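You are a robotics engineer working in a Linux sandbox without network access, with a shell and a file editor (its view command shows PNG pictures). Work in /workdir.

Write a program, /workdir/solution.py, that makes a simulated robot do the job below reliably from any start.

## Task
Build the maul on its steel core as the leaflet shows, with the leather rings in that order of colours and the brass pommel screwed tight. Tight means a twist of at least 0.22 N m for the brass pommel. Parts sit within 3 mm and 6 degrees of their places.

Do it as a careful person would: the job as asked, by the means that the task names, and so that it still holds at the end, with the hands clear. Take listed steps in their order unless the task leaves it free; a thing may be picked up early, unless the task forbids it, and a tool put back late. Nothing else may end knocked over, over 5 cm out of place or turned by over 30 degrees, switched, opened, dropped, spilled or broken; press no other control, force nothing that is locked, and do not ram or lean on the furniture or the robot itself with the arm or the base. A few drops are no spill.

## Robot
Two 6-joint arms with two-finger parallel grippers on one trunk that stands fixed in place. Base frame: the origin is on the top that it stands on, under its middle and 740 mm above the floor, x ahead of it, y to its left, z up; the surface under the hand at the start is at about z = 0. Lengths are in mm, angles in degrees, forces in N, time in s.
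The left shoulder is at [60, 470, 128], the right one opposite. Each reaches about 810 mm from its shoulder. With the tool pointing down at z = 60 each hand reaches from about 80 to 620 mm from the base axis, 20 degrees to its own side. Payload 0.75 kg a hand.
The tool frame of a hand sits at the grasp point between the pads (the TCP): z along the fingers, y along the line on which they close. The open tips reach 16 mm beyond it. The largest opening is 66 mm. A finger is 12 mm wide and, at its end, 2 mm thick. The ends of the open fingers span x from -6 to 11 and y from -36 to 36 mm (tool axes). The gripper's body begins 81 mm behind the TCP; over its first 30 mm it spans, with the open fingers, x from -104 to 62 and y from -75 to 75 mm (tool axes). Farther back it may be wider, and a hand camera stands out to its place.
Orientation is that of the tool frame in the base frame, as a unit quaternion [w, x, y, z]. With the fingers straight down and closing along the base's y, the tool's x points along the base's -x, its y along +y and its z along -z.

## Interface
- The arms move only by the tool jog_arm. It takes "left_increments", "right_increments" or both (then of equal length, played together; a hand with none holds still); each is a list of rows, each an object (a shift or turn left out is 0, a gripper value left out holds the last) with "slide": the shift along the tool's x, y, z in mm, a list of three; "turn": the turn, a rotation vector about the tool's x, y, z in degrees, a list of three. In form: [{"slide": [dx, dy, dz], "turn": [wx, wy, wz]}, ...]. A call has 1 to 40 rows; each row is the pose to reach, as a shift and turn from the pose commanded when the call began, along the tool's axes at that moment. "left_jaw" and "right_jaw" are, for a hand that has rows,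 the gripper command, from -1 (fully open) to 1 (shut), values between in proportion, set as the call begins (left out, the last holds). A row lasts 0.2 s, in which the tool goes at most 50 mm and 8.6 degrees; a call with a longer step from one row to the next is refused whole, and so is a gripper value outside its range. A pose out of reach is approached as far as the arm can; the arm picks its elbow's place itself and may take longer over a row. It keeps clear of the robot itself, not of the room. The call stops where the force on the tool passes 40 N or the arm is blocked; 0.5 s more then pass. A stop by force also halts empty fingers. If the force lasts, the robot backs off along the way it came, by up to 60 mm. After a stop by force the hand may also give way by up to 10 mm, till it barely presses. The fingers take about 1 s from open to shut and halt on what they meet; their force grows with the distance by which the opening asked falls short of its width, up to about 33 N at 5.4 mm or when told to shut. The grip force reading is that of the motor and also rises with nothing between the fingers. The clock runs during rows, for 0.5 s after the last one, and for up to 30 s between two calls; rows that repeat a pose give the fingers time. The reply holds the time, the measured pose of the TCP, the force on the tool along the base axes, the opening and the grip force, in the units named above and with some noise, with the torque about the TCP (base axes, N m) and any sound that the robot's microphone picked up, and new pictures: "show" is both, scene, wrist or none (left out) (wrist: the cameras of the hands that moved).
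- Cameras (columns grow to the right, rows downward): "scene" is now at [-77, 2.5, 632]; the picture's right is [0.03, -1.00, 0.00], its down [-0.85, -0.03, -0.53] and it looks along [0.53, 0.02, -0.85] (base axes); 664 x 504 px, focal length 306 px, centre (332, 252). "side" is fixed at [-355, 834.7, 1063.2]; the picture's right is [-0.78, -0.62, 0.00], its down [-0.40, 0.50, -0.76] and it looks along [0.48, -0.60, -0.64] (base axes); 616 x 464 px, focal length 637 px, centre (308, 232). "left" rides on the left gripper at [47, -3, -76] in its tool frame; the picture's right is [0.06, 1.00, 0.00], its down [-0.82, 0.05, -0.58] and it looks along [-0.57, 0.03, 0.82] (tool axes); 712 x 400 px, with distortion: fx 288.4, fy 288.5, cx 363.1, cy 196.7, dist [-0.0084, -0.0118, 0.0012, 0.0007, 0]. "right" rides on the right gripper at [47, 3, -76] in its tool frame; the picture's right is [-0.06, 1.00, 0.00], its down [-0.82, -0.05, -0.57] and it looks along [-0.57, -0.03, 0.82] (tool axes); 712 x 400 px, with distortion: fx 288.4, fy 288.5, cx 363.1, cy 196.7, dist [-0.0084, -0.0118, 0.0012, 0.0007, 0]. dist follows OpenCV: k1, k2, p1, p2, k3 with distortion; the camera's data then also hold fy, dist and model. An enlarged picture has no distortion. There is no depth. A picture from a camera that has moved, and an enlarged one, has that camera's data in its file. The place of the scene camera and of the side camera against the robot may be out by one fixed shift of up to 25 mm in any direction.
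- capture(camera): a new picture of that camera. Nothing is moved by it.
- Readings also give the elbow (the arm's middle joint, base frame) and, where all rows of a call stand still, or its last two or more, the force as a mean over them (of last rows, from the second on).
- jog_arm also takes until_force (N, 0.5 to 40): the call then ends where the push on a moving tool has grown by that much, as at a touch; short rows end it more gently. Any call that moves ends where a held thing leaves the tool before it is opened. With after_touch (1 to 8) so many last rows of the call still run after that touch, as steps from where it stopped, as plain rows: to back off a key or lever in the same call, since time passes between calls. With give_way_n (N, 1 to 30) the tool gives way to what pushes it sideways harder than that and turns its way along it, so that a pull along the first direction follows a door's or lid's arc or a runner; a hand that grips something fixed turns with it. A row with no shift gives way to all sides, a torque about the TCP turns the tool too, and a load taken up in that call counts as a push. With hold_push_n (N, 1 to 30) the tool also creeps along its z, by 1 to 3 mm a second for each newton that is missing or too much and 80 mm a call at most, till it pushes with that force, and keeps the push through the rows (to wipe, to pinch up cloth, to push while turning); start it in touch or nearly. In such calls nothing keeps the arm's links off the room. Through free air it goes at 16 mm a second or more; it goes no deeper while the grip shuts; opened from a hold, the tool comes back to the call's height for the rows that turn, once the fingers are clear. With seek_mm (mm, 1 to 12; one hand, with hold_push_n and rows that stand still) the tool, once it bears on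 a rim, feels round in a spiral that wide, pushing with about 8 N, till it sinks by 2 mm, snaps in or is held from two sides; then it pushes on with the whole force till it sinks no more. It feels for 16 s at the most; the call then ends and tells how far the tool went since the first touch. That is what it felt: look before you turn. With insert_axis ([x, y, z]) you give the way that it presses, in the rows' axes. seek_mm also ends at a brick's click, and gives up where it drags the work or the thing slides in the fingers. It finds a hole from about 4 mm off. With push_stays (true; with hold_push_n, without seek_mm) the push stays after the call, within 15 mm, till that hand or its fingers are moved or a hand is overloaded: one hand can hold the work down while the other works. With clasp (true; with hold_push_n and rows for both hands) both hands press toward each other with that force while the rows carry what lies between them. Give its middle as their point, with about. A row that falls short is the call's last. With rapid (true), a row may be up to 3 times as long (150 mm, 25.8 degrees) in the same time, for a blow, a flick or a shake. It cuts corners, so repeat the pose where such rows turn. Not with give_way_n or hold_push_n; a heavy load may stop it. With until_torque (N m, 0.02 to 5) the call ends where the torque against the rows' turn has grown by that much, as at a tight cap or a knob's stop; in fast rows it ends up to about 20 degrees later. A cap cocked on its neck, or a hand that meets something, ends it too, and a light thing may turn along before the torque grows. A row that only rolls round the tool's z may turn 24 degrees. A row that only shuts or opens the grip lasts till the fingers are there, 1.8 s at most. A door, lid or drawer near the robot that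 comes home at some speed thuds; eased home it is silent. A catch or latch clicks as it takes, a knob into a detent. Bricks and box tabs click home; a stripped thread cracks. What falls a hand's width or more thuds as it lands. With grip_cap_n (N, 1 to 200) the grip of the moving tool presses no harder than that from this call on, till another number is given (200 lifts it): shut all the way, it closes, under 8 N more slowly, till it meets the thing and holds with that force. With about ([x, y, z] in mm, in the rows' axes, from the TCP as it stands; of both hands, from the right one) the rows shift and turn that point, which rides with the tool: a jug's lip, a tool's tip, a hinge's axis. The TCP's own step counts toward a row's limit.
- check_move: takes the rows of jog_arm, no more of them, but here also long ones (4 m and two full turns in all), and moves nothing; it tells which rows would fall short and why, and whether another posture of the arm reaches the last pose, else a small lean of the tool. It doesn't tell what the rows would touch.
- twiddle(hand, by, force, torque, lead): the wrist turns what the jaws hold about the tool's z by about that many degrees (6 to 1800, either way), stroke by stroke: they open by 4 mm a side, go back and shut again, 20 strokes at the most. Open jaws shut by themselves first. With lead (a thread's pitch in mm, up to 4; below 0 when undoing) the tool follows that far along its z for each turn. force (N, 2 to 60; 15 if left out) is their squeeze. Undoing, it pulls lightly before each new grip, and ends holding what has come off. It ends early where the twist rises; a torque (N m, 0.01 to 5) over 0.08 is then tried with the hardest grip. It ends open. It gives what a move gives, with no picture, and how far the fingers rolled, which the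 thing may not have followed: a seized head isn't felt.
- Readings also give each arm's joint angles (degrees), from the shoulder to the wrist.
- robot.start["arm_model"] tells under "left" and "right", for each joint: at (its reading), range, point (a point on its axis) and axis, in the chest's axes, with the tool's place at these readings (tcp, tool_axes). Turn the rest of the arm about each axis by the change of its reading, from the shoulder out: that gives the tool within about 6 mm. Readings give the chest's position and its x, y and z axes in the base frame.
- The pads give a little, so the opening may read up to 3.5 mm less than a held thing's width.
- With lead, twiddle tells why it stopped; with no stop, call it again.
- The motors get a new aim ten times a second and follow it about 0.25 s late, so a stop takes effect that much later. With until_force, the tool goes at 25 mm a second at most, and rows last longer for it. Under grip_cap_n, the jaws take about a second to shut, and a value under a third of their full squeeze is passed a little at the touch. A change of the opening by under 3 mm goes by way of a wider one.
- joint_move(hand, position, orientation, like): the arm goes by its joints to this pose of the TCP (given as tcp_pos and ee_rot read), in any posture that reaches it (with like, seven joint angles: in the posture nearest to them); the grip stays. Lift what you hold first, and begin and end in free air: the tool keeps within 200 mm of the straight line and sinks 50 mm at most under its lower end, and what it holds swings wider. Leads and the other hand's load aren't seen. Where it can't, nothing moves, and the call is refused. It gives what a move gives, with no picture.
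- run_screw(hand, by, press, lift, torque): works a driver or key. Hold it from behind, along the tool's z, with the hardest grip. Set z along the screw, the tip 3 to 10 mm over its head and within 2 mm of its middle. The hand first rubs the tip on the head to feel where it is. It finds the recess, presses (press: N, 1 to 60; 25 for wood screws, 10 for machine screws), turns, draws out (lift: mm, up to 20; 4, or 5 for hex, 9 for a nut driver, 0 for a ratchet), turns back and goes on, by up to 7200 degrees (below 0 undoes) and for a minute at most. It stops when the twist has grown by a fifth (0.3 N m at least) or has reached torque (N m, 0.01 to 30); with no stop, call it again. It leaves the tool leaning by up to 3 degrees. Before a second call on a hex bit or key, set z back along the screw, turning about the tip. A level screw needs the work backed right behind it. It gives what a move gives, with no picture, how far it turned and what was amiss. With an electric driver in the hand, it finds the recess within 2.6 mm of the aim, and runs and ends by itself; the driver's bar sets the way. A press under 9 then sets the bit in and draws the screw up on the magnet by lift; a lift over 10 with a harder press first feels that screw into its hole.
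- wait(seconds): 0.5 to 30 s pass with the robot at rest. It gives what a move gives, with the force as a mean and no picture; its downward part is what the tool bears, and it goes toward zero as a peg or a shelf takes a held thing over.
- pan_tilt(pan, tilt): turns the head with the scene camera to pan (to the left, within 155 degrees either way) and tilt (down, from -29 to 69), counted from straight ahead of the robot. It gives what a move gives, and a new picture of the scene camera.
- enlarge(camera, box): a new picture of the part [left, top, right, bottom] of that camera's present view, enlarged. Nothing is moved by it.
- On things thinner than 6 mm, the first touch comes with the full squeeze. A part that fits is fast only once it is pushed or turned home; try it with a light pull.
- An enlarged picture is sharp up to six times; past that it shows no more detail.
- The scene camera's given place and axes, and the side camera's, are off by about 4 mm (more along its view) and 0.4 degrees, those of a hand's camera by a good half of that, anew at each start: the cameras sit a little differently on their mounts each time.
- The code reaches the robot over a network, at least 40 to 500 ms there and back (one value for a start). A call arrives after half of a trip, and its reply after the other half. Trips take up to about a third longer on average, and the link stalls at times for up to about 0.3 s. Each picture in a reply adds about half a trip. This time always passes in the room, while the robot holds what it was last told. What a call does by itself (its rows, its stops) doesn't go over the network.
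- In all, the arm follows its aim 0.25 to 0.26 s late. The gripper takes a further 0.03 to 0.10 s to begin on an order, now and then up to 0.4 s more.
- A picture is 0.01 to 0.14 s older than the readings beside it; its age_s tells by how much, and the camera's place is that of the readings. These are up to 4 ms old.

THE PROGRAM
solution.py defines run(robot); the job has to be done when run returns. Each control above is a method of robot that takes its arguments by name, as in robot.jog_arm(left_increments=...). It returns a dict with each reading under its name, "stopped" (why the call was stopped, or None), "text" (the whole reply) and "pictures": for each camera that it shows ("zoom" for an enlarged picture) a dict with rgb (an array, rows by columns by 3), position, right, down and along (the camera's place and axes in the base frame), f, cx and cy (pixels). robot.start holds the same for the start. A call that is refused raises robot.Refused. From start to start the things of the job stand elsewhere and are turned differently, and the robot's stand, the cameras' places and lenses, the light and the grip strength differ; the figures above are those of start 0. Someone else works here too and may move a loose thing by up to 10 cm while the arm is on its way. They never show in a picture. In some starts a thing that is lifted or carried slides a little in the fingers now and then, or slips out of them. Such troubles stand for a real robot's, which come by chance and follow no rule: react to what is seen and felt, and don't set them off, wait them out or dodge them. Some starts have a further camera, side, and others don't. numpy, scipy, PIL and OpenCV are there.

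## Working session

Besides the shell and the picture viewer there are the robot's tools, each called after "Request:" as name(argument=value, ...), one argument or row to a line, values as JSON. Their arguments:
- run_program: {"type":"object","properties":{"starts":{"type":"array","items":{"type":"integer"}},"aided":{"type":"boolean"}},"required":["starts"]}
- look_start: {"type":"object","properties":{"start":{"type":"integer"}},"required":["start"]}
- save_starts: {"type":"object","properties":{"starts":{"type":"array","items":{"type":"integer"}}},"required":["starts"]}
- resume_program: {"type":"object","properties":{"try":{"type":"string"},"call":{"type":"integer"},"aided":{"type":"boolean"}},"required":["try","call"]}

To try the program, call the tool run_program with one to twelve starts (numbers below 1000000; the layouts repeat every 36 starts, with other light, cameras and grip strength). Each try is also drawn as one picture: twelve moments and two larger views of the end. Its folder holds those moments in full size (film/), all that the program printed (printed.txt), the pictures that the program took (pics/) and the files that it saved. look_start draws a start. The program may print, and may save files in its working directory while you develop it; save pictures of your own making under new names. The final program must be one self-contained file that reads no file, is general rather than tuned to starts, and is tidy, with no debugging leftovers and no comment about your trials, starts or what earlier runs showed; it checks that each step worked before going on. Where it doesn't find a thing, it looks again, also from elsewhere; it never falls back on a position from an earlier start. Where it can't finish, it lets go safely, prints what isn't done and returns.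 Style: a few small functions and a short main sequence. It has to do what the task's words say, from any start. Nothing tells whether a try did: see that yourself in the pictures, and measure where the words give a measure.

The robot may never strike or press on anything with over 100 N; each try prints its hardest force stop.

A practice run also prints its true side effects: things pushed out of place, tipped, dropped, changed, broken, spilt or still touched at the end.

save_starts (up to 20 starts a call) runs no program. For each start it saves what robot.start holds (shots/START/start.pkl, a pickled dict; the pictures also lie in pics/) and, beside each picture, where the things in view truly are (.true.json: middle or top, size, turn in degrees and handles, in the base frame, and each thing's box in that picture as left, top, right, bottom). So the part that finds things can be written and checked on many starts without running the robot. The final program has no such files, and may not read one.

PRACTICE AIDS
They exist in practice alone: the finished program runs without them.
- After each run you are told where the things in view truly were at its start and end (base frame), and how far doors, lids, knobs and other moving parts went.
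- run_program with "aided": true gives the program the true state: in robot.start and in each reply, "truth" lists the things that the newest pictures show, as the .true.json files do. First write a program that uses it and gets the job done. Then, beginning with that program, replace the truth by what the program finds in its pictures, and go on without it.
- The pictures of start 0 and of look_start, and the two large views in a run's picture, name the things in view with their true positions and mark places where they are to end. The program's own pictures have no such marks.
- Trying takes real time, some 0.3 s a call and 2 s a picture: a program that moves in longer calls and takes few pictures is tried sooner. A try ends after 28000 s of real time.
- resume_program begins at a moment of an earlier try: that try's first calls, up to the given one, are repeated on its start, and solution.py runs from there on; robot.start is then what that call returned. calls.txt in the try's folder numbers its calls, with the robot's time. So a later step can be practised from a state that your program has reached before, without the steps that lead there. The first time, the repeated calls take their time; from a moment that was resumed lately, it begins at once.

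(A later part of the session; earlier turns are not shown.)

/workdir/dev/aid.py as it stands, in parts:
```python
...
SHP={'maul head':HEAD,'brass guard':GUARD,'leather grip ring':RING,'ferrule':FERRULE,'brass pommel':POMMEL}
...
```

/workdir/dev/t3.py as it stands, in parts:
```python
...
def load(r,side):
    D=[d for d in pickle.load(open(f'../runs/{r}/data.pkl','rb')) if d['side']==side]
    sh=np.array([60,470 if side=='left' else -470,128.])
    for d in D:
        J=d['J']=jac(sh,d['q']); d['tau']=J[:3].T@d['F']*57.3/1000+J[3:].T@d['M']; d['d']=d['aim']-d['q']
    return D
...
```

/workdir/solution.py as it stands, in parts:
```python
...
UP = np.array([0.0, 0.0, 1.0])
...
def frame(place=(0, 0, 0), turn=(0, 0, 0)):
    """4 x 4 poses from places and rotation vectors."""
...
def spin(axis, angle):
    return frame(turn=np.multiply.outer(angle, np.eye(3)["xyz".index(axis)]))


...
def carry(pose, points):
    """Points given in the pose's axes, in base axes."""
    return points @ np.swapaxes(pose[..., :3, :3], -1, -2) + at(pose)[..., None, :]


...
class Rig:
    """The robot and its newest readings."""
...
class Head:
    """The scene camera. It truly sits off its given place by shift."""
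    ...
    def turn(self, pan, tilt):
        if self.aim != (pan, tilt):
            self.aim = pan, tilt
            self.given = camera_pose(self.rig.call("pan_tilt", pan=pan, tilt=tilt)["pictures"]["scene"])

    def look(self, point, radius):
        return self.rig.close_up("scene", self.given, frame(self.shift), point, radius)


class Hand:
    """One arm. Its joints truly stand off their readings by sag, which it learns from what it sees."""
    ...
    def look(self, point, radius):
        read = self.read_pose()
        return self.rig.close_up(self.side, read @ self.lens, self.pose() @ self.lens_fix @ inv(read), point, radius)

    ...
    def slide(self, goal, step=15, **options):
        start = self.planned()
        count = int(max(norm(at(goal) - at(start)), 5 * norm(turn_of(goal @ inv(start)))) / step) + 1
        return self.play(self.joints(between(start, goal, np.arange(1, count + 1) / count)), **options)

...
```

```bash
cd /workdir && cat src/42_hand.py src/60_work.py
```

```text
JOINT_RANGE = np.array([(-150, -60, 30, -140, 12, -165), (150, 65, 168, 140, 120, 165)])
FRICTION = np.array([(-0.13, -1.15, -0.75, -0.2, -0.45, -0.2),  # by how much a joint trails its aim, either way
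                     (0.13, 0.8, 0.2, 0.2, 0.05, 0.2)])
DROOP = np.array([0, 0.2, 0, 0, 2.3, 0])
OPEN, PAD = 66, np.array([2.5, 0, 4])


def grid(xs, ys, zs):
    return np.array(list(itertools.product(xs, ys, zs)), float)


def hand_hull(opening):
    """Points on the skin of a hand, in its tool axes."""
    parts = [grid((-24, 0, 24), np.linspace(-77, 77, 9), (-80, -108)),
             grid((-35, 0, 35), (-35, 0, 35), (-130, -160, -190, -220)),
             grid((44, 64), (-11, 11), (-94, -80)), grid([55], (-11, 11), [-71])]
    parts += [grid([x], (-22, 0, 22), [z]) for x, z in
              ((-36, -84), (-42, -112), (-60, -112), (-78, -102), (-97, -90), (-112, -118), (-75, -140))]
    for back in (0, 8, 16, 28, 41, 56, 71, 86):
        wide, outer = min(6 + 0.31 * back, 28), opening / 2 + min(3 + 0.35 * back, 26)
        inner = opening / 2 + 0.1 * back
        parts.append(grid(PAD[0] + np.array([-wide, 0, wide]), (-outer, -inner, inner, outer), [16 - back]))
    return np.vstack(parts)


def camera_pose(picture):
    pose = np.eye(4)
    pose[:3] = np.transpose([picture[key] for key in ("right", "down", "along", "position")])
    return pose


class Rig:
    """The robot and its newest readings."""

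    def __init__(self, robot):
        self.robot, self.readings = robot, dict(robot.start)

    def call(self, control, **arguments):
        reply = getattr(self.robot, control)(**arguments)
        self.readings.update(reply)
        return reply

    def close_up(self, camera, pose, fix, point, radius):
        """An enlarged view of all within radius of the point. fix takes the camera's given pose to its true one."""
        lens = self.robot.start["pictures"][camera]
        size = np.array(lens["rgb"].shape[1::-1])
        local = carry(inv(fix @ pose), point)[0]
        half = size / 2 * np.clip(2 * radius * lens["f"] / abs(local[2]) / size[1], 1 / 6, 1)
        middle = np.clip((lens["cx"], lens["cy"]) + lens["f"] * local[:2] / local[2], half, size - half)
        zoom = self.call("enlarge", camera=camera, box=np.r_[middle - half, middle + half].tolist())["pictures"]["zoom"]
        return View(zoom["rgb"], fix @ camera_pose(zoom), zoom["f"], (zoom["cx"], zoom["cy"]))


class Head:
    """The scene camera. It truly sits off its given place by shift."""

    def __init__(self, rig):
        self.rig, self.shift = rig, np.zeros(3)
        self.given, self.aim = camera_pose(rig.readings["pictures"]["scene"]), None

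    def turn(self, pan, tilt):
        if self.aim != (pan, tilt):
            self.aim = pan, tilt
            self.given = camera_pose(self.rig.call("pan_tilt", pan=pan, tilt=tilt)["pictures"]["scene"])

    def look(self, point, radius):
        return self.rig.close_up("scene", self.given, frame(self.shift), point, radius)


class Hand:
    """One arm. Its joints truly stand off their readings by sag, which it learns from what it sees."""

    def __init__(self, rig, side):
        self.rig, self.side, self.sign = rig, side, 1 if side == "left" else -1
        self.shoulder = np.add(rig.readings["chest position"], rig.readings["arm_model"][side]["point"][1])
        self.sag, self.friction, self.opening = DROOP, FRICTION, OPEN
        self.lens = inv(self.read_pose()) @ camera_pose(rig.readings["pictures"][side])
        self.lens_fix = np.eye(4)
        self.aim_afresh()
        if np.allclose(self.aim[:3, :3], np.diag([-1, 1, -1]), atol=0.03):
            self.aim[:3, :3] = np.diag([-1, 1, -1])

    def aim_afresh(self):
        self.aim, self.plan = self.read_pose(), self.joints(self.read_pose())
        self.lead = np.zeros(6)

    def reading(self, name):
        return np.array(self.rig.readings[f"{self.side}_{name}"])

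    def read_pose(self):
        joints = np.delete(self.reading("joint angles"), 2) * (-self.sign, 1, 1, -self.sign, 1, -self.sign)
        pose = arm_pose(self.shoulder, joints)
        return nudge(pose, self.reading("tcp_pos") - at(pose))

    def joints(self, pose=None):
        return self.joints(self.read_pose()) + self.sag if pose is None else arm_joints(self.shoulder, pose)

    def pose(self, joints=None):
        return arm_pose(self.shoulder, self.joints() if joints is None else joints)

    def look(self, point, radius):
        read = self.read_pose()
        return self.rig.close_up(self.side, read @ self.lens, self.pose() @ self.lens_fix @ inv(read), point, radius)

    def play(self, path, opening=None, ahead=6, **options):
        """Runs through these joint angles, each joint aimed ahead by its friction. Tells whether it got through."""
        aims = [self.aim]
        for joints in np.subtract(path, self.sag):
            self.lead, self.plan = np.clip(self.lead + ahead * (joints - self.plan), *self.friction), joints
            step = inv(aims[-1]) @ self.pose(joints + self.lead)
            count = int(max(norm(at(step)) / 49, norm(turn_of(step)) / 8.3)) + 1
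            aims += [aims[-1] @ frame(at(step) * k / count, turn_of(step) * k / count) for k in range(1, count + 1)]
        if opening is not None:
            self.opening, options[f"{self.side}_jaw"] = opening, float(1 - 2 * opening / OPEN)
        for first in range(1, len(aims), 40):
            steps = inv(self.aim) @ np.array(aims[first:first + 40])
            rows = [{"slide": at(step).tolist(), "turn": turn_of(step).tolist()} for step in steps]
            if self.rig.call("jog_arm", **{f"{self.side}_increments": rows}, **options)["stopped"]:
                self.aim_afresh()
                return False
            self.aim = self.aim @ steps[-1]
        return True

    def planned(self):
        return self.pose(self.plan + self.sag)

    def slide(self, goal, step=15, **options):
        start = self.planned()
        count = int(max(norm(at(goal) - at(start)), 5 * norm(turn_of(goal @ inv(start)))) / step) + 1
        return self.play(self.joints(between(start, goal, np.arange(1, count + 1) / count)), **options)

    def shove(self, shift, step=8):
        """Shifts the aim without turning it at all, which is the most exact way to make a short move."""
        count = int(norm(shift) / step) + 1
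        aims = nudge(self.aim, np.outer(np.arange(1, count + 1) / count, shift))
        return self.play(self.joints(aims) - self.lead + self.sag, ahead=0)

    def take_stock(self, before=None):
        """Plans on from where the joints stand. Their trail since they left the angles before tells their friction."""
        joints = self.joints() - self.sag
        pushed = self.lead == self.friction
        self.plan, self.lead = joints, np.clip(self.plan + self.lead - joints, -4, 4)
        ways, width = np.array([[-1], [1]]), FRICTION[1] - FRICTION[0]
        edges = self.friction
        if before is not None:
            moved = ways * (joints - before) > 0.04
            edges = np.where(pushed, self.lead + 0.05 * ways * width * ~moved, edges)
            edges = np.where(ways * (joints - before) > 0.25, self.lead, edges)
        self.friction = self.lead + ways * np.clip(ways * (edges - self.lead), 0, width)

    def settle(self, goal, within, shares=(0.5, 0.55, 0.7)):
        """Closes in on the goal in ever shorter steps."""
        for share in (*shares, 1, 1, 1):
            miss = at(goal) - at(self.pose())
            if norm(miss / within) < 1:
                break
            before = self.joints() - self.sag
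            if not (self.slide(nudge(goal, (share - 1) * miss), 8) if norm(miss) > 15 else self.shove(share * miss)):
                return False
            self.take_stock(before)
        return norm((at(goal) - at(self.pose())) / within) < 2

    def grip(self, opening, **options):
        """Opens or shuts the fingers where the hand is. Returns the width between them."""
        self.opening, options[f"{self.side}_jaw"] = opening, float(1 - 2 * opening / OPEN)
        self.rig.call("jog_arm", **{f"{self.side}_increments": [{"slide": [0, 0, 0]}]}, **options)
        return float(self.reading("gripper_width"))

    def clearance(self, joints, hull, obstacles):
        """How far the hand and forearm stay from all obstacles; below 0 also where a joint is out of range."""
        poses = self.pose(joints)
        elbow = frame(self.shoulder) @ spin("z", joints[..., 0]) @ spin("y", joints[..., 1] + ELBOW_KINK)
        elbow, wrist = carry(elbow, UPPER_ARM * UP[None]), carry(poses, -WRIST_TO_TCP * UP[None])
        points = np.concatenate([carry(poses, hull), wrist + np.linspace(0, 1, 12)[:, None] * (elbow - wrist)], -2)
        margins = np.r_[np.clip(0.08 * (16 - hull[:, 2]), 0, 12), [45] * 12]
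        gaps = points[..., 2]
        for thing in obstacles:
            gaps = np.minimum(gaps, thing.shape.distance((points - at(thing.pose)) @ thing.pose[:3, :3]))
        in_range = ((joints > JOINT_RANGE[0]) & (joints < JOINT_RANGE[1])).all(axis=-1)
        return np.where(in_range, (gaps - margins).min(axis=-1), -99)

    def travel(self, goal, obstacles, hull=None, pace=2, **options):
        """Goes to the goal by the shortest detour that keeps clear of the obstacles."""
        hull = hand_hull(OPEN) if hull is None else hull
        start, end = self.plan + self.sag, self.joints(goal)
        rng = np.random.default_rng(0)
        vias = (start + rng.uniform(0, 1, (400, 1)) * (end - start)
                + rng.normal(0, (12, 15, 15, 8, 15, 8), (400, 6)) * np.linspace(0, 2, 400)[:, None])
        choice = (-np.inf, None)
        for via in vias[self.clearance(vias, hull, obstacles) > 0][:120]:
            path = np.vstack([self.by_joints(start, via), self.by_joints(via, end)])
            gaps = self.clearance(np.clip(path, *JOINT_RANGE + [[0.1], [-0.1]]), hull, obstacles)
            rise = 3 * np.arange(len(path))
            spare = (gaps - np.minimum(20, np.minimum(gaps[0] + rise, gaps[-1] + rise[::-1]))).min()
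            choice = max(choice, (spare, path), key=lambda entry: entry[0])
            if spare > -2:
                break
        if choice[0] < -12:
            raise Setback(f"the {self.side} hand finds no clear way")
        path, self.friction = choice[1], (self.friction + FRICTION) / 2
        if not self.play([path[0], *path[pace:-2:pace], *path[-2:]], **options):
            if pace == 1:
                raise Setback(f"the {self.side} hand is held up")
            self.travel(goal, obstacles, hull, 1, **options)
        self.take_stock()

    def by_joints(self, start, end):
        poses = self.pose(np.linspace(start, end, 6))
        steps = inv(poses[:-1]) @ poses[1:]
        count = int(5 * max(norm(at(steps), axis=1).max() / 18, norm(turn_of(steps), axis=1).max() / 3.6)) + 1
        return np.linspace(start, end, count + 1)[1:]


# ---------------------------------------------------------------- handling

FINGERTIP_HEIGHT = {HEAD: 5, GUARD: -5.3, RING: -5, FERRULE: -3.3, POMMEL: -8}  # above the part's middle
LEAN = 35  # between the fingers and the axis of the part, so that the core passes by the hand


def hold_for(shape, lean):
    """The tool's pose in the axes of the part that it holds."""
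    height = FINGERTIP_HEIGHT[shape] + 12 * np.cos(np.radians(lean)) + 6 * np.sin(np.radians(lean))
    return frame(height * UP) @ spin("y", 180 - lean) @ frame(-PAD)


def opening_for(shape):
    return min(OPEN, 2 * shape.radius + 18)


def backed_off(pose, distance):
    return nudge(pose, distance * unit(UP - axis_of(pose)))


def over_core(bench, hand, height, swivel=0):
    """An upright frame on the core's axis, its x pointing away from the hand's shoulder."""
    return frame((*bench.tip[:2], height)) @ spin("z", bearing(bench.tip - hand.shoulder) + swivel)


def watch_pose(bench, hand):
    return frame(bench.tip) @ spin("z", -75 * hand.sign) @ frame((-270, 0, 50)) @ spin("y", 140)


def find_fingers(hand):
    """Corrects the place of the hand's camera by where it shows the open fingertips."""
    view = hand.look(carry(hand.pose(), 12 * UP)[0], 32)
    guesses = at_depths(view, Thing(FINGERS, hand.pose()), range(-8, 9, 2))
    found = best(fit([view], guess, (5, 5, 5, 0.1, 0.1, 0.1)) for guess in search(view, guesses, 10, 0.6)[:2])
    if found.score < 0.5:
        raise Setback(f"the {hand.side} camera does not show its fingertips")
    hand.lens_fix = inv(found.pose) @ hand.pose()


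def learn_sag(hand, seen, true, tilt_doubt=0.5):
    """Corrects the hand's sag so that the thing that it has seen comes to lie at its true pose."""
    held = inv(hand.pose()) @ seen.pose
    upward = np.sign(axis_of(seen.pose) @ axis_of(true)) * axis_of(true)
    spread, noise = np.diag([1, 1, 1, 2, 2, 2]), np.diag([0.01] * 3 + [tilt_doubt ** 2] * 3)
    noise[3:, 3:] += 4 * seen.doubt[3:, 3:]
    for _ in range(2):
        poses = hand.pose(hand.joints() + np.vstack([np.zeros(6), 0.1 * np.eye(6)])) @ held
        misses = np.c_[at(true) - at(poses), np.degrees(np.cross(axis_of(poses), upward))]
        rates = 10 * (misses[0] - misses[1:]).T
        hand.sag = hand.sag + spread @ rates.T @ np.linalg.solve(rates @ spread @ rates.T + noise, misses[0])
        noise[3:, 3:] *= 100


def find(view, thing, reach, tilt_doubt):
    """The thing in this view, within reach of where it is expected and tilted by about tilt_doubt at most."""
    across = view.pose[:3, 0], np.cross(view.pose[:3, 0], axis_of(thing.pose))
    depths = np.linspace(-1, 1, 7) * (0.4 * reach + 0.03 * view.depth(at(thing.pose)))
    tilts = itertools.product((-tilt_doubt, 0, tilt_doubt) if tilt_doubt > 1 else (0,), repeat=2)
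    guesses = [guess for angles in tilts
               for guess in at_depths(view, replace(thing, pose=nudge(thing.pose, turn=np.dot(angles, across))), depths)]
    found = [fit([view], match, (20, 20, 20) + (tilt_doubt,) * 3) for match in search(view, guesses, reach, 0.5)[:16]]
    return max(found, key=lambda seen: seen.score - 0.02 * (tilt_between(seen.pose, thing.pose) / tilt_doubt) ** 2)


def find_tip(view, bench, reach):
    """The core's tip in this view. A short end is found together with the part below it."""
    end = core_end(min(45, TIP_HEIGHT - bench.top - 2))
    below = [(part.shape, at(part.pose)[2] - TIP_HEIGHT, 1) for part in bench.stack if at(part.pose)[2] > 190]
    tip = find(view, Thing(Pile((end, 0, 3), *below), frame(bench.tip)), reach, 2)
    if below:
        closer = search(view, [replace(tip, shape=Pile((end, 0, 3)))], 1.5, 0.3)[0]
        tip = replace(tip, pose=fit([view], closer, (1, 1, 1, 0.1, 0.1, 0.1), (3, 2, 2)).pose)
    return at_depths(view, tip, [view.depth(bench.tip) - view.depth(at(tip.pose))])[0]


def plan_grasp(bench, part):
    """The hand and the tool pose that take the part best."""
    shape, options = part.shape, []
    hull = hand_hull(opening_for(shape))
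    for hand, lean, flip in itertools.product(bench.hands, (LEAN, 25, 45, 15, 55, 65), (0, 180)[:1 + shape.either_way]):
        if options and -abs(lean - LEAN) / 5 + 4 < max(option[0] for option in options):
            continue
        goals = part.pose @ spin("x", flip) @ spin("z", np.arange(0, 360, 10)) @ hold_for(shape, lean)
        goals = goals[axis_of(goals)[:, 2] < -0.4]
        above = over_core(bench, hand, TIP_HEIGHT + 25 + shape.half) @ hold_for(shape, lean)
        if not len(goals) or hand.joints(above)[2] < JOINT_RANGE[0, 2] + 8:
            continue
        joints = hand.joints(np.array([backed_off(goals, distance) for distance in (0, 15, 45)]))
        gaps = hand.clearance(joints, hull, bench.obstacles(hand)).min(axis=0)
        room = hand.clearance(joints, hull[hull[:, 2] < -20], bench.obstacles(hand)).min(axis=0)
        strain = abs(joints[0, :, 3]) / 25 + abs(joints[0, :, 5]) / 60 + np.maximum(25 - joints[0, :, 4], 0) / 3
        strain += np.maximum(70 - joints[0, :, 2], 0) / 4
        merit = np.minimum(room, 12) / 3 - strain - abs(lean - LEAN) / 5 + 10 * np.minimum(gaps - 1, 0)
        options.append((merit.max(), hand, goals[merit.argmax()], gaps[merit.argmax()]))
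    _, hand, goal, gap = max(options, key=lambda option: option[0], default=(0, None, None, -99))
    if gap < -3:
        raise Setback(f"no hand can take the {shape.name} where it lies")
    return hand, goal


def sight_part(hand, part, reach):
    view = hand.look(at(part.pose), np.hypot(part.shape.radius, part.shape.half) + reach)
    return find(view, part, reach, 5)


def pick(bench, part):
    hand, goal = plan_grasp(bench, part)
    hand.sag = hand.table_sag
    hand.travel(backed_off(goal, 45), bench.obstacles(hand), opening=opening_for(part.shape))
    for reach, distance in ((20, 18), (6, 0)):
        seen = sight_part(hand, part, reach)
        if seen.score < 0.3:
            raise Setback(f"the {part.shape.name} is not where it was")
        learn_sag(hand, seen, part.pose, 3 if part.shape is POMMEL else 1)
        hand.settle(backed_off(goal, distance), np.array([1.2, 1.2, 0.8]) + distance / 5, (0.5, 0.8))
    hand.table_sag = hand.sag
    held = replace(part, pose=inv(hand.pose()) @ part.pose)
    width = hand.grip(0)
    hand.slide(backed_off(goal, 45))
    bench.parts.remove(part)
    return hand, held


def upright_hold(held):
    """The tool's pose in the axes of the held part: z away from the fingertips, x the way that they lean."""
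    z = -axis_of(held) * np.sign(held[2, 2] + held[0, 2])
    x = unit(np.cross((0, 1, 0), z))
    pose = frame(at(held))
    pose[:3, :3] = np.transpose([x, np.cross(z, x), z])
    return inv(pose)


def load_hull(held):
    rim = carry(spin("z", np.arange(0, 360, 30)), grid([held.shape.radius], [0], np.linspace(-1, 1, 4) * held.shape.half))
    return np.vstack([hand_hull(2 * held.shape.radius), carry(held.pose, rim.reshape(-1, 3))])


def sight_over_core(bench, hand, held):
    """The pose of the held part, from how two cameras show it against the core's tip."""
    part = replace(held, pose=hand.pose() @ held.pose)
    middle = (at(part.pose) + bench.tip) / 2 + (held.shape.half - 35) / 2 * UP
    rays, normals, eyes = [], [], []
    for camera in bench.other(hand), bench.head if held.shape is HEAD else hand:
        view = camera.look(middle, norm(at(part.pose) - middle) + held.shape.half + 12)
        mark = Thing(FERRULE, frame((*bench.tip[:2], 215))) if held.shape is POMMEL and camera is hand else bench.core()
        tip, seen = find(view, mark, 10, tilt_doubt=1.5), find(view, part, 12, (-3, 0, 3), 4)
        save(view, [seen, tip], f'over {seen.score:.2f} {tip.score:.2f}'); log('  tip', at(tip.pose) - bench.tip, swing(UP, axis_of(tip.pose)), round(tip.score, 2), 'part', at(seen.pose) - at(part.pose), swing(UP, axis_of(seen.pose)), round(seen.score, 2))
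        if tip.score < 0.35 or seen.score < 0.25:
            raise Setback(f"the {held.shape.name} does not show over the core")
        tip, = at_depths(view, tip, [view.depth(at(mark.pose)) - view.depth(at(tip.pose))])
        fix = frame(at(mark.pose), swing(axis_of(tip.pose), UP)) @ frame(-at(tip.pose))
        eyes.append(at(fix @ view.pose))
        rays.append(at(fix @ seen.pose) - eyes[-1])
        normals.append(np.cross(rays[-1], axis_of(fix @ seen.pose)))
    axis = np.cross(*normals)
    normals.append(np.cross(normals[0], rays[0]))
    place = np.linalg.solve(normals, np.sum(np.multiply(normals, eyes + eyes[:1]), axis=1))
    return frame(place, swing(UP, axis * axis[2]))


def thread(bench, hand, held):
    """Slides the held part down the core and lets go of it."""
    def goal(height):
        return over_core(bench, hand, height + held.shape.half) @ upright_hold(held.pose)

    hand.sag = hand.core_sag
    hand.travel(goal(TIP_HEIGHT + 55) @ frame((0, 5, 0)), bench.obstacles(hand), load_hull(held))
    hand.settle(goal(TIP_HEIGHT + 26) @ frame((0, 2, 0)), 3, (0.4, 0.7))
    seen = sight_over_core(bench, hand, held)
    log('over', at(seen) - bench.tip, at(seen) - at(hand.pose() @ held.pose), swing(UP, axis_of(seen)), [(t['centre'] - bench.tip, t['tilt']) for t in bench.rig.readings['truth'] if t['centre'][2] > 235])
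    held = replace(held, pose=inv(hand.pose()) @ seen)
    hand.settle(goal(TIP_HEIGHT + 3), (0.5, 0.5, 2))
    save(bench.other(hand).look(bench.tip, 30), [], 'near')
    log('near', at(hand.pose()) - at(hand.planned()), [(t['centre'] - bench.tip, t['tilt']) for t in bench.rig.readings['truth'] if t['centre'][2] > 230])
    if held.shape is POMMEL: return held
    hand.slide(goal(TIP_HEIGHT - 18), 4)
    log('in', at(hand.pose()) - at(hand.planned()))
    low = max(bench.top + 1.5, 118 - at(goal(0))[2])
    hand.settle(goal(low), (3, 3, 1.5), (0.3, 0.6, 0.85))
    log('low', low + held.shape.half, at(hand.pose()) - at(hand.planned()), hand.bias)
    save(bench.other(hand).look(at(goal(low)), 50), [replace(held, pose=hand.pose() @ held.pose)], 'low')
    log([(t['centre'], t['tilt']) for t in bench.rig.readings['truth'] if norm(t['centre'][:2] - bench.tip[:2]) < 30])
    hand.grip(opening_for(held.shape))
    bench.top += 2 * held.shape.half
    hand.slide(nudge(hand.planned(), 25 * UP - 70 * over_core(bench, hand, 0)[:3, 0]))
```

```bash
cd /workdir && cat dev/aid.py dev/e1.py dev/e4.py dev/dv.py dev/fake.py dev/ed.py dev/mont.py
```

```text
import pickle, time
np.set_printoptions(precision=1, suppress=True, linewidth=220)
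def log(*a):
    with open('log.txt','a') as f: print(*a,file=f)
def save(view,things,text):
    im=view.rgb.copy()
    for t,col in zip(things,itertools.cycle([(255,0,255),(0,255,255),(255,255,0)])):
        for u,v in view.outline(t,40)[1]:
            if 0<=u<im.shape[1]-1 and 0<=v<im.shape[0]-1: cv2.circle(im,(int(u*16),int(v*16)),12,col,-1,cv2.LINE_AA,4)
    cv2.putText(im,text,(3,30),0,.6,(0,0,0),3); cv2.putText(im,text,(3,30),0,.6,(255,255,0),1)
    save.n=getattr(save,'n',0)+1; cv2.imwrite(f'd{save.n:03d}.jpg',im[...,::-1])
SHP={'maul head':HEAD,'brass guard':GUARD,'leather grip ring':RING,'ferrule':FERRULE,'brass pommel':POMMEL}
class Bench:
    def __init__(self,robot):
        self.rig=Rig(robot); self.hands=[Hand(self.rig,s) for s in('left','right')]
        tr=robot.start['truth']
        c=[t for t in tr if t['name']=='maul core'][0]['centre']; self.tip=np.array([c[0],c[1],231.])
        self.parts=[Thing(SHP[t['name']],frame(t['centre'])) for t in tr if t['name'] in SHP]
        self.top=SEAT; self.head=Head(self.rig)
        l=[t for t in tr if t['name']=='leaflet'][0]
        self.leaflet=Thing(LEAFLET,frame((*l['centre'][:2],0))@spin('z',l['yaw'])@frame((0,-96,0))@spin('x',63.2))
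    def core(self): return Thing(core_end(min(45,TIP_HEIGHT-self.top)),frame(self.tip))
    def other(self,hand): return [h for h in self.hands if h is not hand][0]
    def obstacles(self,hand):
        return [Thing(BOARD,frame((*self.tip[:2],12))),column(self.tip,43,23),column(self.tip,5,231),column(self.tip,27,min(self.top,107)),column(self.tip,17,self.top),column((0,0),55,700),self.leaflet,*[Thing(s,self.other(hand).pose()) for s in HAND_BOXES]]+self.parts
def run(robot):
    b=Bench(robot); rig=b.rig; V=[]
    oc=rig.call
    def call(c,**k):
        r=oc(c,**k)
        if c=='jog_arm':
            h=[x for x in b.hands if x.side+'_increments' in k][0]
            log('   ',r['t'],h.side,len(k[h.side+'_increments']),at(h.pose()),h.reading('wrist_force'),h.reading('gripper_width'),h.reading('finger_force'),r['stopped'] or '',[x for x in r['text'].split('\n') if 'sound' in x] or '')
        return r
    rig.call=call
    ocu=rig.close_up
    def cu(*a):
        v=ocu(*a); V.append((a[0],v.rgb,v.pose,v.focal,v.centre,rig.readings['truth'])); cu.last=v; return v
    rig.close_up=cu
    global sight_part
    osp=sight_part
    def sight_part(hand,part,reach):
        r=osp(hand,part,reach); log('sight',len(V)-1,part.shape.name,at(r.pose)-at(part.pose),swing(axis_of(part.pose),axis_of(r.pose)),round(r.score,2)); save(cu.last,[r],'sight'); return r
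    try:
        b.head.turn(0,58)
        for h in b.hands:
            find_fingers(h); log('lens',at(h.lens_fix))
            h.travel(watch_pose(b,h),b.obstacles(h))
        v=b.head.look(b.tip,60); t=find(v,b.core(),35,tilt_doubt=.3); save(v,[t],'scene'); t,=at_depths(v,t,[(at(t.pose)[2]-231)/.68]); b.head.shift=b.tip-at(t.pose); log('scene',b.head.shift,t.score)
        for h in b.hands:
            h.travel(over_core(b,h,TIP_HEIGHT+35)@hold_for(RING,LEAN),b.obstacles(h))
            v=h.look(b.tip-15*UP,50); t=find(v,b.core(),25,(-3,0,3),2); log('core',at(t.pose)-b.tip,swing(UP,axis_of(t.pose)),t.score); save(v,[t],'core'); learn_sag(h,t,frame(b.tip)); log('sag',h.sag)
            h.core_sag=h.table_sag=h.sag
            h.travel(watch_pose(b,h),b.obstacles(h))
            v=h.look(b.tip-15*UP,50); t=find(v,b.core(),25,(-3,0,3),2); log('watch',at(t.pose)-b.tip,swing(UP,axis_of(t.pose)),t.score); save(v,[t],'watch'); t,=at_depths(v,t,[v.depth(b.tip)-v.depth(at(t.pose))]); learn_sag(h,t,frame(b.tip)); h.watch_sag=h.sag
        for part in list(b.parts):
            log('PICK',part.shape.name)
            try: h,held=pick(b,part)
            except Setback as e:
                log('SETBACK',e)
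                for h in b.hands: h.sag=h.watch_sag; h.travel(watch_pose(b,h),b.obstacles(h))
                tr=[t for t in rig.call('capture',camera='scene')['truth'] if SHP.get(t['name']) is part.shape and norm(t['centre'][:2]-b.tip[:2])>10 and min(norm(t['centre']-at(p.pose)) for p in b.parts)>5]
                part.pose=frame(tr[0]['centre']); h,held=pick(b,part)
            a=sight_part(h,replace(held,pose=h.pose()@held.pose),8); held=replace(held,pose=inv(h.pose())@a.pose)
            held=thread(b,h,held)
            if part.shape is POMMEL: break
            h.sag=h.watch_sag
            h.travel(watch_pose(b,h),b.obstacles(h))
        log('STATE',[(x.side,x.sag.tolist(),x.core_sag.tolist(),x.watch_sag.tolist(),at(x.lens_fix).tolist(),x.aim.tolist(),x.plan.tolist()) for x in b.hands],held.pose.tolist(),b.head.shift.tolist())
    finally: pickle.dump(V,open('views.pkl','wb'))
def run(robot):
    st0=robot.start
    pics={c:robot.capture(camera=c)['pictures'][c] for c in('left','right','scene')}
    r=robot.wait(seconds=.5)
    robot.start=dict(st0,**r); robot.start['pictures']=pics
    robot.start.setdefault('arm_model',{s:{'point':[0,[60,470*k,0]]} for s,k in(('left',1),('right',-1))})
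    b=Bench(robot); rig=b.rig; V=[]; b.top=220; b.parts=[]; b.stack=[Thing(RING,frame(b.tip-29.5*UP)),Thing(FERRULE,frame(b.tip-16*UP))]
    h,o=b.hands
    def T(n): return ([t for t in rig.readings['truth'] if t['name']==n] or [dict(centre=np.zeros(3),yaw=0,tilt=0)])[0]
    oc=rig.call
    def call(c,**k):
        r=oc(c,**k)
        if c=='jog_arm' and 'left_increments' in k:
            p=T('brass pommel')
            log('   ',r['t'],len(k['left_increments']),at(h.pose())-at(h.planned()),h.reading('wrist_force'),r['left_ft_torque'],h.reading('gripper_width'),h.reading('finger_force'),'P',p['centre']-b.tip,p['yaw'],p['tilt'],'C',T('maul core')['yaw'],T('maul core')['tilt'],T('maul kit board')['yaw'],r['stopped'] or '',[x for x in r['text'].split('\n') if 'sound' in x] or '')
        return r
    rig.call=call
    ocu=rig.close_up
    def cu(*a):
        v=ocu(*a); V.append((a[0],v.rgb,v.pose,v.focal,v.centre,rig.readings['truth'])); pickle.dump(V,open('views.pkl','wb')); return v
    rig.close_up=cu
    h.lens_fix=frame((2.6,-.5,-3.1)); o.lens_fix=frame((0,1,.3)); h.sag=np.array([1.2,.2,-.1,-.3,2.3,-.6]); o.sag=np.array([-1.1,.3,-.4,.8,1.3,.9])
    v=o.look(b.tip,40); t=find(v,Thing(FERRULE,frame(b.tip-16*UP)),20,3); t,=at_depths(v,t,[v.depth(b.tip-16*UP)-v.depth(at(t.pose))]); learn_sag(o,t,frame(b.tip-16*UP))
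    held=Thing(POMMEL,inv(hold_for(POMMEL,25))); h.aim=nudge(h.aim,8*UP)
    def goal(height,sw=0): return over_core(b,h,height+POMMEL.half,sw)@upright_hold(held.pose)
    def close(a): return frame(b.tip)@spin('z',-a*o.sign)@frame((-150,0,-45))@spin('y',125)
    order=[43,103]
    def sight():
        part = replace(held, pose=h.pose() @ held.pose); rays,normals,eyes=[],[],[]
        for a in order:
            if norm(at(o.planned())-at(close(a)))>20: o.travel(close(a),b.obstacles(o))
            view=o.look((at(part.pose)+b.tip)/2-10*UP,norm(at(part.pose)-b.tip)/2+34); mark=b.core()
            tip, seen = find_tip(view, b, 15), find(view, part, 15, 4)
            save(view, [seen, tip], f'over {seen.score:.2f} {tip.score:.2f}'); log('  tip', at(tip.pose) - b.tip, swing(UP, axis_of(tip.pose)), round(tip.score, 2), 'part', at(seen.pose) - at(part.pose), swing(UP, axis_of(seen.pose)), round(seen.score, 2))
            tip, = at_depths(view, tip, [view.depth(at(mark.pose)) - view.depth(at(tip.pose))])
            fix = frame(at(mark.pose), swing(axis_of(tip.pose), UP)) @ frame(-at(tip.pose))
            eyes.append(at(fix @ view.pose)); rays.append(at(fix @ seen.pose) - eyes[-1]); normals.append(np.cross(rays[-1], axis_of(fix @ seen.pose)))
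        order.reverse()
        axis = np.cross(*normals); normals.append(np.cross(normals[0], rays[0]))
        place = np.linalg.solve(normals, np.sum(np.multiply(normals, eyes + eyes[:1]), axis=1))
        log('over',np.round(place-b.tip,2).tolist(),swing(UP,axis*axis[2]))
        assert norm(place-at(part.pose))<6
        return frame(place, swing(UP, axis * axis[2]))
    def gap(z):
        v=o.look(b.tip-4*UP,36); out=[]
        for t in Thing(FERRULE,frame(b.tip-16*UP)),Thing(POMMEL,frame((*b.tip[:2],z))):
            s=find(v,t,12,2); out.append(s)
        save(v,out,'gap'); sc=[round(s.score,2) for s in out]
        out=[at(at_depths(v,s,[norm(b.tip-at(v.pose))-norm(at(s.pose)-at(v.pose))])[0].pose) for s in out]
        g=out[1][2]-out[0][2]-16.2; log('gap',round(g,2),out[1]-out[0],sc); return g
    h.slide(goal(231+55)); h.settle(goal(231+28),3,(.4,.7))
    held=replace(held,pose=inv(h.pose())@sight())
    for k in range(5):
        h.settle(goal(231+10),(.7,.7,2),(.5,.8))
        held=replace(held,pose=inv(h.pose())@sight())
        h.settle(goal(231+2),(.3,.3,1.5),(.5,.8))
        h.slide(goal(231-9),2)
        if gap(240)<8.5: break
        h.slide(goal(231+28))
    def arc(g,a0,a1,z,st=7,**k):
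        return h.play(h.joints(np.array([g(z,a) for a in np.linspace(a0,a1,int(abs(a1-a0)/st)+2)[1:]])),**k)
    arc(goal,0,-45,231-7)
    h.grip(52); gap(238)
    def sg(z,sw): return over_core(b,h,z,sw)@spin('y',130)@frame((-2.5,0,0))
    def now(): return (bearing(axis_of(h.pose()))-bearing(b.tip-h.shoulder))
    z=236; h.slide(sg(z,-45)); a=-45
    o.travel(watch_pose(b,o),b.obstacles(o))
    for s in(-60,0,60):
        arc(sg,a,s,z); a=s
        v=h.look(b.tip,35); out=[find(v,t,10,2) for t in(Thing(FERRULE,frame(b.tip-16*UP)),Thing(POMMEL,frame(b.tip+7*UP)))]; save(v,out,'own'); log('see',s,[(at(t.pose)-b.tip,swing(UP,axis_of(t.pose)),round(t.score,2)) for t in out])
    for k in range(22):
        if k: arc(sg,a,60,z)
        w=h.grip(0,grip_cap_n=12)
        if w<30: h.grip(60); return
        ok=arc(sg,60,-60,z-2,until_torque=0.2); a=now(); log('stroke',k,ok,a)
        z=max(z-.4,229)
        h.grip(52)
        if not ok and gap(232)<1: break
    log(rig.readings['truth'][-3:])
    for cap in(12,200):
        arc(sg,a,55,z); h.grip(0,grip_cap_n=cap); log('cap',cap)
        for a in range(55,10,-3):
            arc(sg,a,a-3,z)
            if 'crack' in rig.readings['text']: break
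        a=now(); h.grip(52); gap(231)
"offline helpers"
import glob,pickle,json,sys
for f in sorted(glob.glob('/workdir/src/[0-8]*.py')): exec(compile(open(f).read(),f,'exec'))
from mont import mont
from PIL import Image
np.set_printoptions(precision=1,suppress=True,linewidth=200)
def campose(p):
    T=np.eye(4); T[:3]=np.array([p['right'],p['down'],p['along'],p['position']]).T; return T
def mkview(p,shift=(0,0,0)):
    rgb=p['rgb']
    if 'dist' in p:
        K=np.array([[p['f'],0,p['cx']-.5],[0,p['f'],p['cy']-.5],[0,0,1]]); rgb=cv2.undistort(rgb,K,np.array(p['dist']))
    return View(rgb,nudge(campose(p),shift),p['f'],(p['cx'],p['cy']))
def loadpic(f):
    p=json.load(open(f[:-4]+'.json')); p['rgb']=np.array(Image.open(f).convert('RGB')); return p
def toolpose(s,h):
    T=frame(s[h+'_tcp_pos']); T[:3,:3]=Rotation.from_quat(np.roll(s[h+'_ee_rot'],-1)).as_matrix(); return T
def draw(view,things,text='',im=None,k=1):
    im=view.rgb.copy() if im is None else im
    if k!=1: im=cv2.resize(im,None,fx=k,fy=k,interpolation=cv2.INTER_CUBIC)
    for t,col in zip(things,itertools.cycle([(255,0,255),(0,255,255),(255,255,0)])):
        for u,v in (view.outline(t,40)[1]+.5)*k-.5:
            if 0<=u<im.shape[1]-1 and 0<=v<im.shape[0]-1: cv2.circle(im,(int(u*16),int(v*16)),10,col,-1,cv2.LINE_AA,4)
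    cv2.putText(im,text,(3,14),0,.5,(0,0,0),3); cv2.putText(im,text,(3,14),0,.5,(255,255,0),1)
    return Image.fromarray(im)
"an ideal arm without pictures, for dry runs"
import pickle,json
class Fake:
    class Refused(Exception): pass
    def __init__(self,n):
        self.start=st=pickle.load(open(f'/workdir/shots/{n}/start.pkl','rb'))
        th={}
        for f in sorted(glob.glob(f'/workdir/shots/{n}/pics/*.true.json'),key=lambda f:'scene' not in f):
            for t in json.load(open(f))['things']: th.setdefault((t['name'],tuple(t.get('centre',()))),t)
        st['truth']=list(th.values()); self.r=dict(st); self.t=0
        self.pose={h:toolpose(st,h) for h in('left','right')}
    def jog_arm(self,**k):
        for h,sg in(('left',1),('right',-1)):
            if h+'_increments' in k:
                rows=k[h+'_increments']; row=rows[-1]; self.t+=.7+.2*len(rows)
                self.pose[h]=p=self.pose[h]@frame(row['slide'],row.get('turn',(0,0,0)))
                sh=np.add(self.start['chest position'],self.start['arm_model'][h]['point'][1])
                self.r[h+'_joint angles']=np.insert(arm_joints(sh,p)*(-sg,1,1,-sg,1,-sg),2,0).tolist(); self.r[h+'_tcp_pos']=at(p).tolist()
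        self.r['stopped']=None; self.r['t']=self.t
        return dict(self.r)
def sub(f,a,b):
    s=open(f).read(); assert a in s,(f,a); open(f,'w').write(s.replace(a,b))
def cut(f,a,b,new):
    s=open(f).read(); i=s.index(a); j=s.index(b,i) if b else len(s); open(f,'w').write(s[:i]+new+s[j:])
import sys
from PIL import Image, ImageDraw
def mont(files, out, cols=2, scale=1.0, label=True):
    ims=[f if isinstance(f,Image.Image) else Image.open(f).convert('RGB') for f in files]
    ims=[i.resize((int(i.width*scale),int(i.height*scale)),Image.LANCZOS) for i in ims]
    w=max(i.width for i in ims); h=max(i.height for i in ims)
    rows=(len(ims)+cols-1)//cols
    M=Image.new('RGB',(w*cols,h*rows))
    d=ImageDraw.Draw(M)
    for k,i in enumerate(ims):
        M.paste(i,((k%cols)*w,(k//cols)*h))
        if label and isinstance(files[k],str): d.text(((k%cols)*w+2,(k//cols)*h+2),files[k][-34:],fill=(255,0,255))
    M.save(out)
if __name__=='__main__':
    mont(sys.argv[4:],sys.argv[1],int(sys.argv[2]),float(sys.argv[3]))
```

```bash
cd /workdir && ls runs runs/003_start1/pics shots/0/pics && python3 dev/mont.py tmp/m.png 2 1 runs/003_start1/pics/007*.png runs/003_start1/pics/009*.png runs/003_start1/pics/010*.png runs/003_start1/pics/011*.png && cat runs/003_start1/calls.txt | cut -c1-200
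```

```text
runs:
002_start0
003_start1
003_start2
003_start3
003_start37
004_start3
004_start6
005_start3
006_start3
006_start6
007_start3
008_start3
009_start2
009_start3
010_start3
011_start3
012_start3
013_start3
014_start3
015_start3
016_start3
017_start3
018_start3
019_start3
020_start2
020_start3
020_start6
021_start2
021_start3
022_start2
022_start3
023_start3
024_start3

runs/003_start1/pics:
000_left.json
000_left.png
000_right.json
000_right.png
000_scene.json
000_scene.png
000_side.json
000_side.png
006_scene.json
006_scene.png
007_zoom.json
007_zoom.png
008_scene.json
008_scene.png
009_zoom.json
009_zoom.png
010_zoom.json
010_zoom.png
011_zoom.json
011_zoom.png

shots/0/pics:
000_left.json
000_left.png
000_left.true.json
000_right.json
000_right.png
000_right.true.json
000_scene.json
000_scene.png
000_scene.true.json
000_side.json
000_side.png
000_side.true.json
1 1.9 s jog_arm
2 3.9 s jog_arm
3 5.4 s jog_arm
4 7.5 s jog_arm
5 8.9 s pan_tilt
6 9.2 s enlarge
7 10.7 s pan_tilt
8 10.9 s enlarge
9 11.2 s enlarge
10 11.4 s enlarge
```

View /workdir/tmp/m.png

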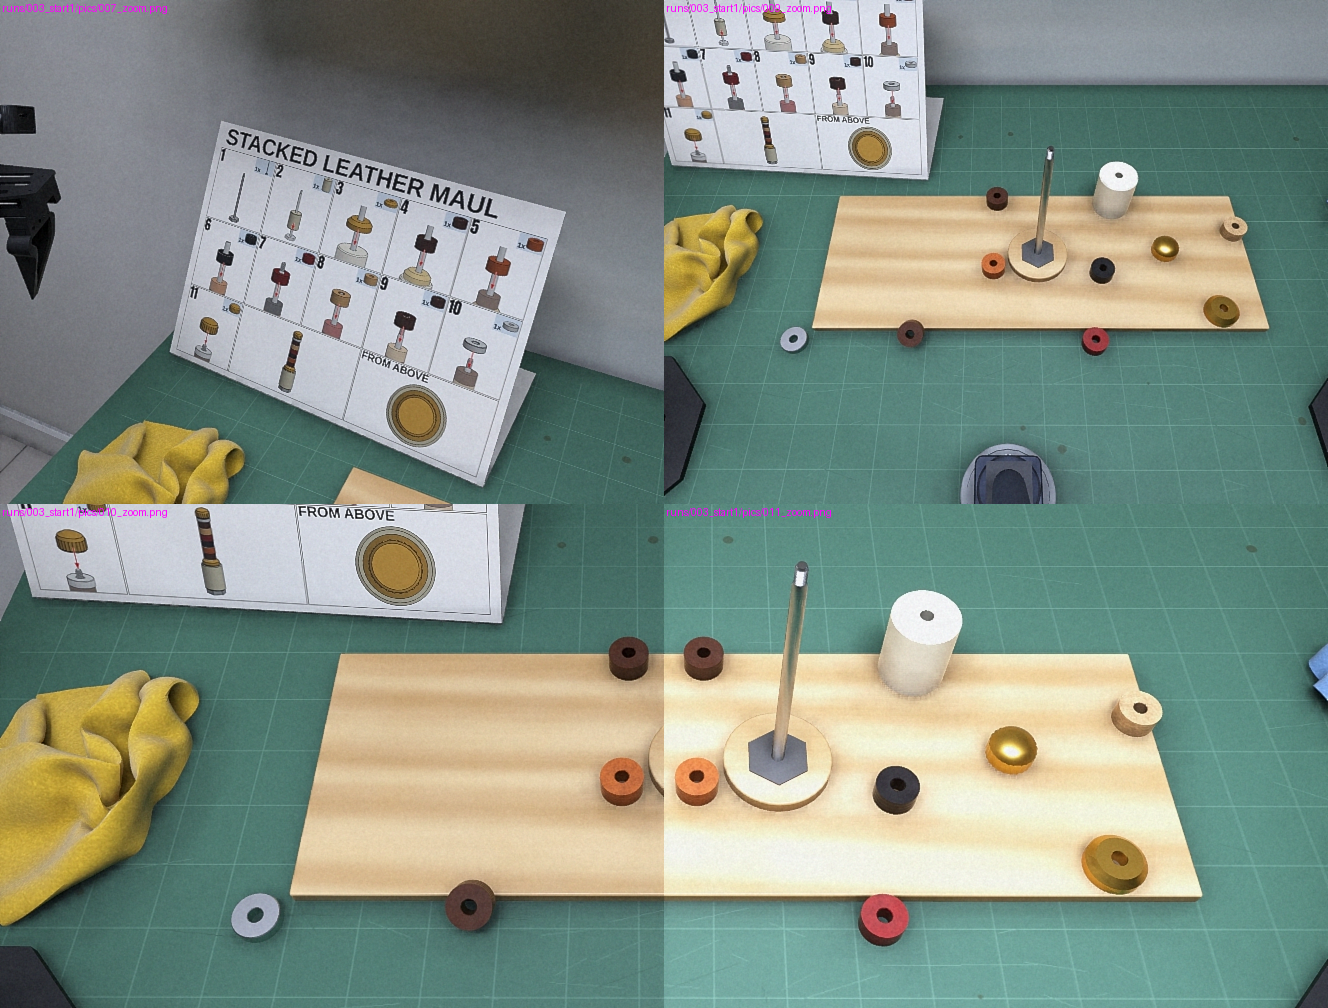

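```bash
cd /workdir && cat > dev/e7.py <<'EOF'
def run(robot):
    rig=Rig(robot); hands=[Hand(rig,s) for s in('left','right')]; head=Head(rig); V={}
    def keep(k,v): V[k]=(v.rgb,v.pose,v.focal,v.centre)
    for h in hands: h.slide(frame((260,540*h.sign,250))@spin('y',180),30)
    th={}
    def tr():
        for t in rig.readings['truth']: th[t['name'],tuple(np.round(t.get('centre',()),-1))]=t
    head.turn(25,36); tr(); keep('wide',head.look(carry(head.given,700*UP[None])[0],700))
    l=[t for t in th.values() if t['name']=='leaflet'][0]
    keep('leaflet',head.look(np.array(l['centre']),230))
    head.turn(0,58); tr(); T=rig.readings['truth']
    c=np.array([t for t in T if t['name']=='maul core'][0]['centre']); c[2]=12
    keep('full',head.look(c,900)); keep('over',head.look(c,390))
    for s in(-1,1): keep(('half',s),head.look(c+(0,220*s,0),220))
    keep('pole',head.look(np.zeros(3),60))
    for i,t in enumerate(T):
        if t['name'] in SHP: keep(i,head.look(np.array(t['centre']),50))
    pickle.dump((V,T,list(th.values())),open('views.pkl','wb'))
EOF
cat src/*.py dev/aid.py dev/e7.py > solution.py; cd dev; python3 -c "
exec(open('dv.py').read())
for n in range(20):
    s=pickle.load(open(f'../shots/{n}/start.pkl','rb')); p=s['pictures']['scene']; print(n,p['position'],s['head pan, tilt'],p['f'],p['cx'],p['cy'],p['rgb'].shape,s['chest position'],s['left_tcp_pos'],s['right_tcp_pos'])
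"
```

```text
0 [-77.    2.5 632. ] [1.7, 57.8] 306.1 332.0 252.0 (504, 664, 3) [-0.1, 0.0, 128.0] [396.6, 470.3, 267.0] [356.3, -365.2, 271.8]
1 [-79.1  -0.1 629.9] [-0.1, 59.3] 321.5 332.0 252.0 (504, 664, 3) [0.1, -0.0, 128.0] [337.5, 106.9, 269.1] [294.3, -196.8, 270.4]
2 [-75.1 -24.4 637.4] [-16.0, 54.2] 321.5 332.0 252.0 (504, 664, 3) [-0.0, -0.1, 128.0] [316.1, 161.5, 269.8] [279.1, -78.0, 269.6]
3 [-75.    2.4 634. ] [1.6, 56.4] 251.4 332.0 252.0 (504, 664, 3) [0.1, 0.0, 128.0] [322.7, 146.6, 270.6] [335.1, -113.5, 269.7]
4 [-73.1  21.9 638.9] [14.1, 53.2] 312.4 332.0 252.0 (504, 664, 3) [0.1, -0.0, 128.2] [297.4, 192.7, 270.9] [337.7, -106.9, 269.3]
5 [-69.1 -14.5 641.7] [-9.0, 51.4] 323.5 332.0 252.0 (504, 664, 3) [0.1, -0.1, 127.9] [337.8, 106.4, 269.6] [311.8, -168.0, 270.5]
6 [-79.2  -0.4 629.8] [-0.3, 59.3] 274.8 332.0 252.0 (504, 664, 3) [-0.0, 0.0, 128.0] [330.5, 128.0, 270.0] [257.9, -132.3, 297.2]
7 [-87.1  -1.7 623.1] [-1.3, 64.3] 308.3 332.0 252.0 (504, 664, 3) [-0.1, 0.2, 128.0] [396.7, 470.9, 269.9] [293.9, -199.4, 271.1]
8 [-81.1  -6.3 628.2] [-4.6, 60.5] 257.2 332.0 252.0 (504, 664, 3) [0.1, 0.0, 128.0] [329.2, 132.3, 269.8] [338.2, -106.0, 269.9]
9 [-88.4   4.4 622.2] [3.5, 65.0] 298.5 332.0 252.0 (504, 664, 3) [0.0, -0.0, 128.1] [316.3, 159.5, 270.7] [324.6, -142.8, 270.0]
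10 [-85.1   1.2 624.7] [0.9, 63.1] 285.4 332.0 252.0 (504, 664, 3) [-0.0, -0.0, 128.1] [287.1, 45.0, 268.7] [313.6, -277.5, 313.0]
11 [-68.6  -5.3 641.2] [-3.3, 51.8] 309.5 332.0 252.0 (504, 664, 3) [0.0, 0.1, 128.0] [339.9, 100.2, 268.6] [305.3, -179.9, 270.3]
12 [-81.6   7.3 628. ] [5.3, 60.7] 252.1 332.0 252.0 (504, 664, 3) [-0.0, -0.1, 127.9] [326.9, 137.1, 270.6] [328.4, -132.2, 270.4]
13 [-71.1 -15.9 639.7] [-10.2, 52.7] 260.7 332.0 252.0 (504, 664, 3) [-0.0, -0.2, 128.1] [284.0, 58.3, 268.9] [302.4, -185.2, 304.5]
14 [-74.2  -4.4 634.7] [-3.0, 55.9] 289.2 332.0 252.0 (504, 664, 3) [0.1, 0.1, 128.0] [335.5, 114.9, 269.6] [316.2, -159.4, 271.0]
15 [-81.3  10.7 628.6] [7.8, 60.2] 324.0 332.0 252.0 (504, 664, 3) [0.0, -0.1, 127.9] [332.5, 123.8, 269.2] [336.0, -114.2, 269.4]
16 [-83.1  38.5 634.9] [26.6, 55.8] 250.6 332.0 252.0 (504, 664, 3) [-0.0, 0.1, 128.2] [294.4, 197.7, 294.4] [284.6, -57.9, 269.0]
17 [-66.3   6.8 644.2] [4.2, 49.9] 268.2 332.0 252.0 (504, 664, 3) [-0.2, 0.0, 128.1] [315.1, 276.2, 303.8] [288.5, -30.5, 268.3]
18 [-70.3   6.  639.1] [3.8, 53.1] 314.6 332.0 252.0 (504, 664, 3) [-0.1, -0.0, 128.1] [339.4, 103.2, 269.7] [295.3, -195.8, 270.6]
19 [-74.6   4.  634.4] [2.7, 56.1] 342.4 332.0 252.0 (504, 664, 3) [-0.0, 0.1, 128.0] [334.8, 117.6, 269.7] [326.1, -140.0, 269.7]
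```

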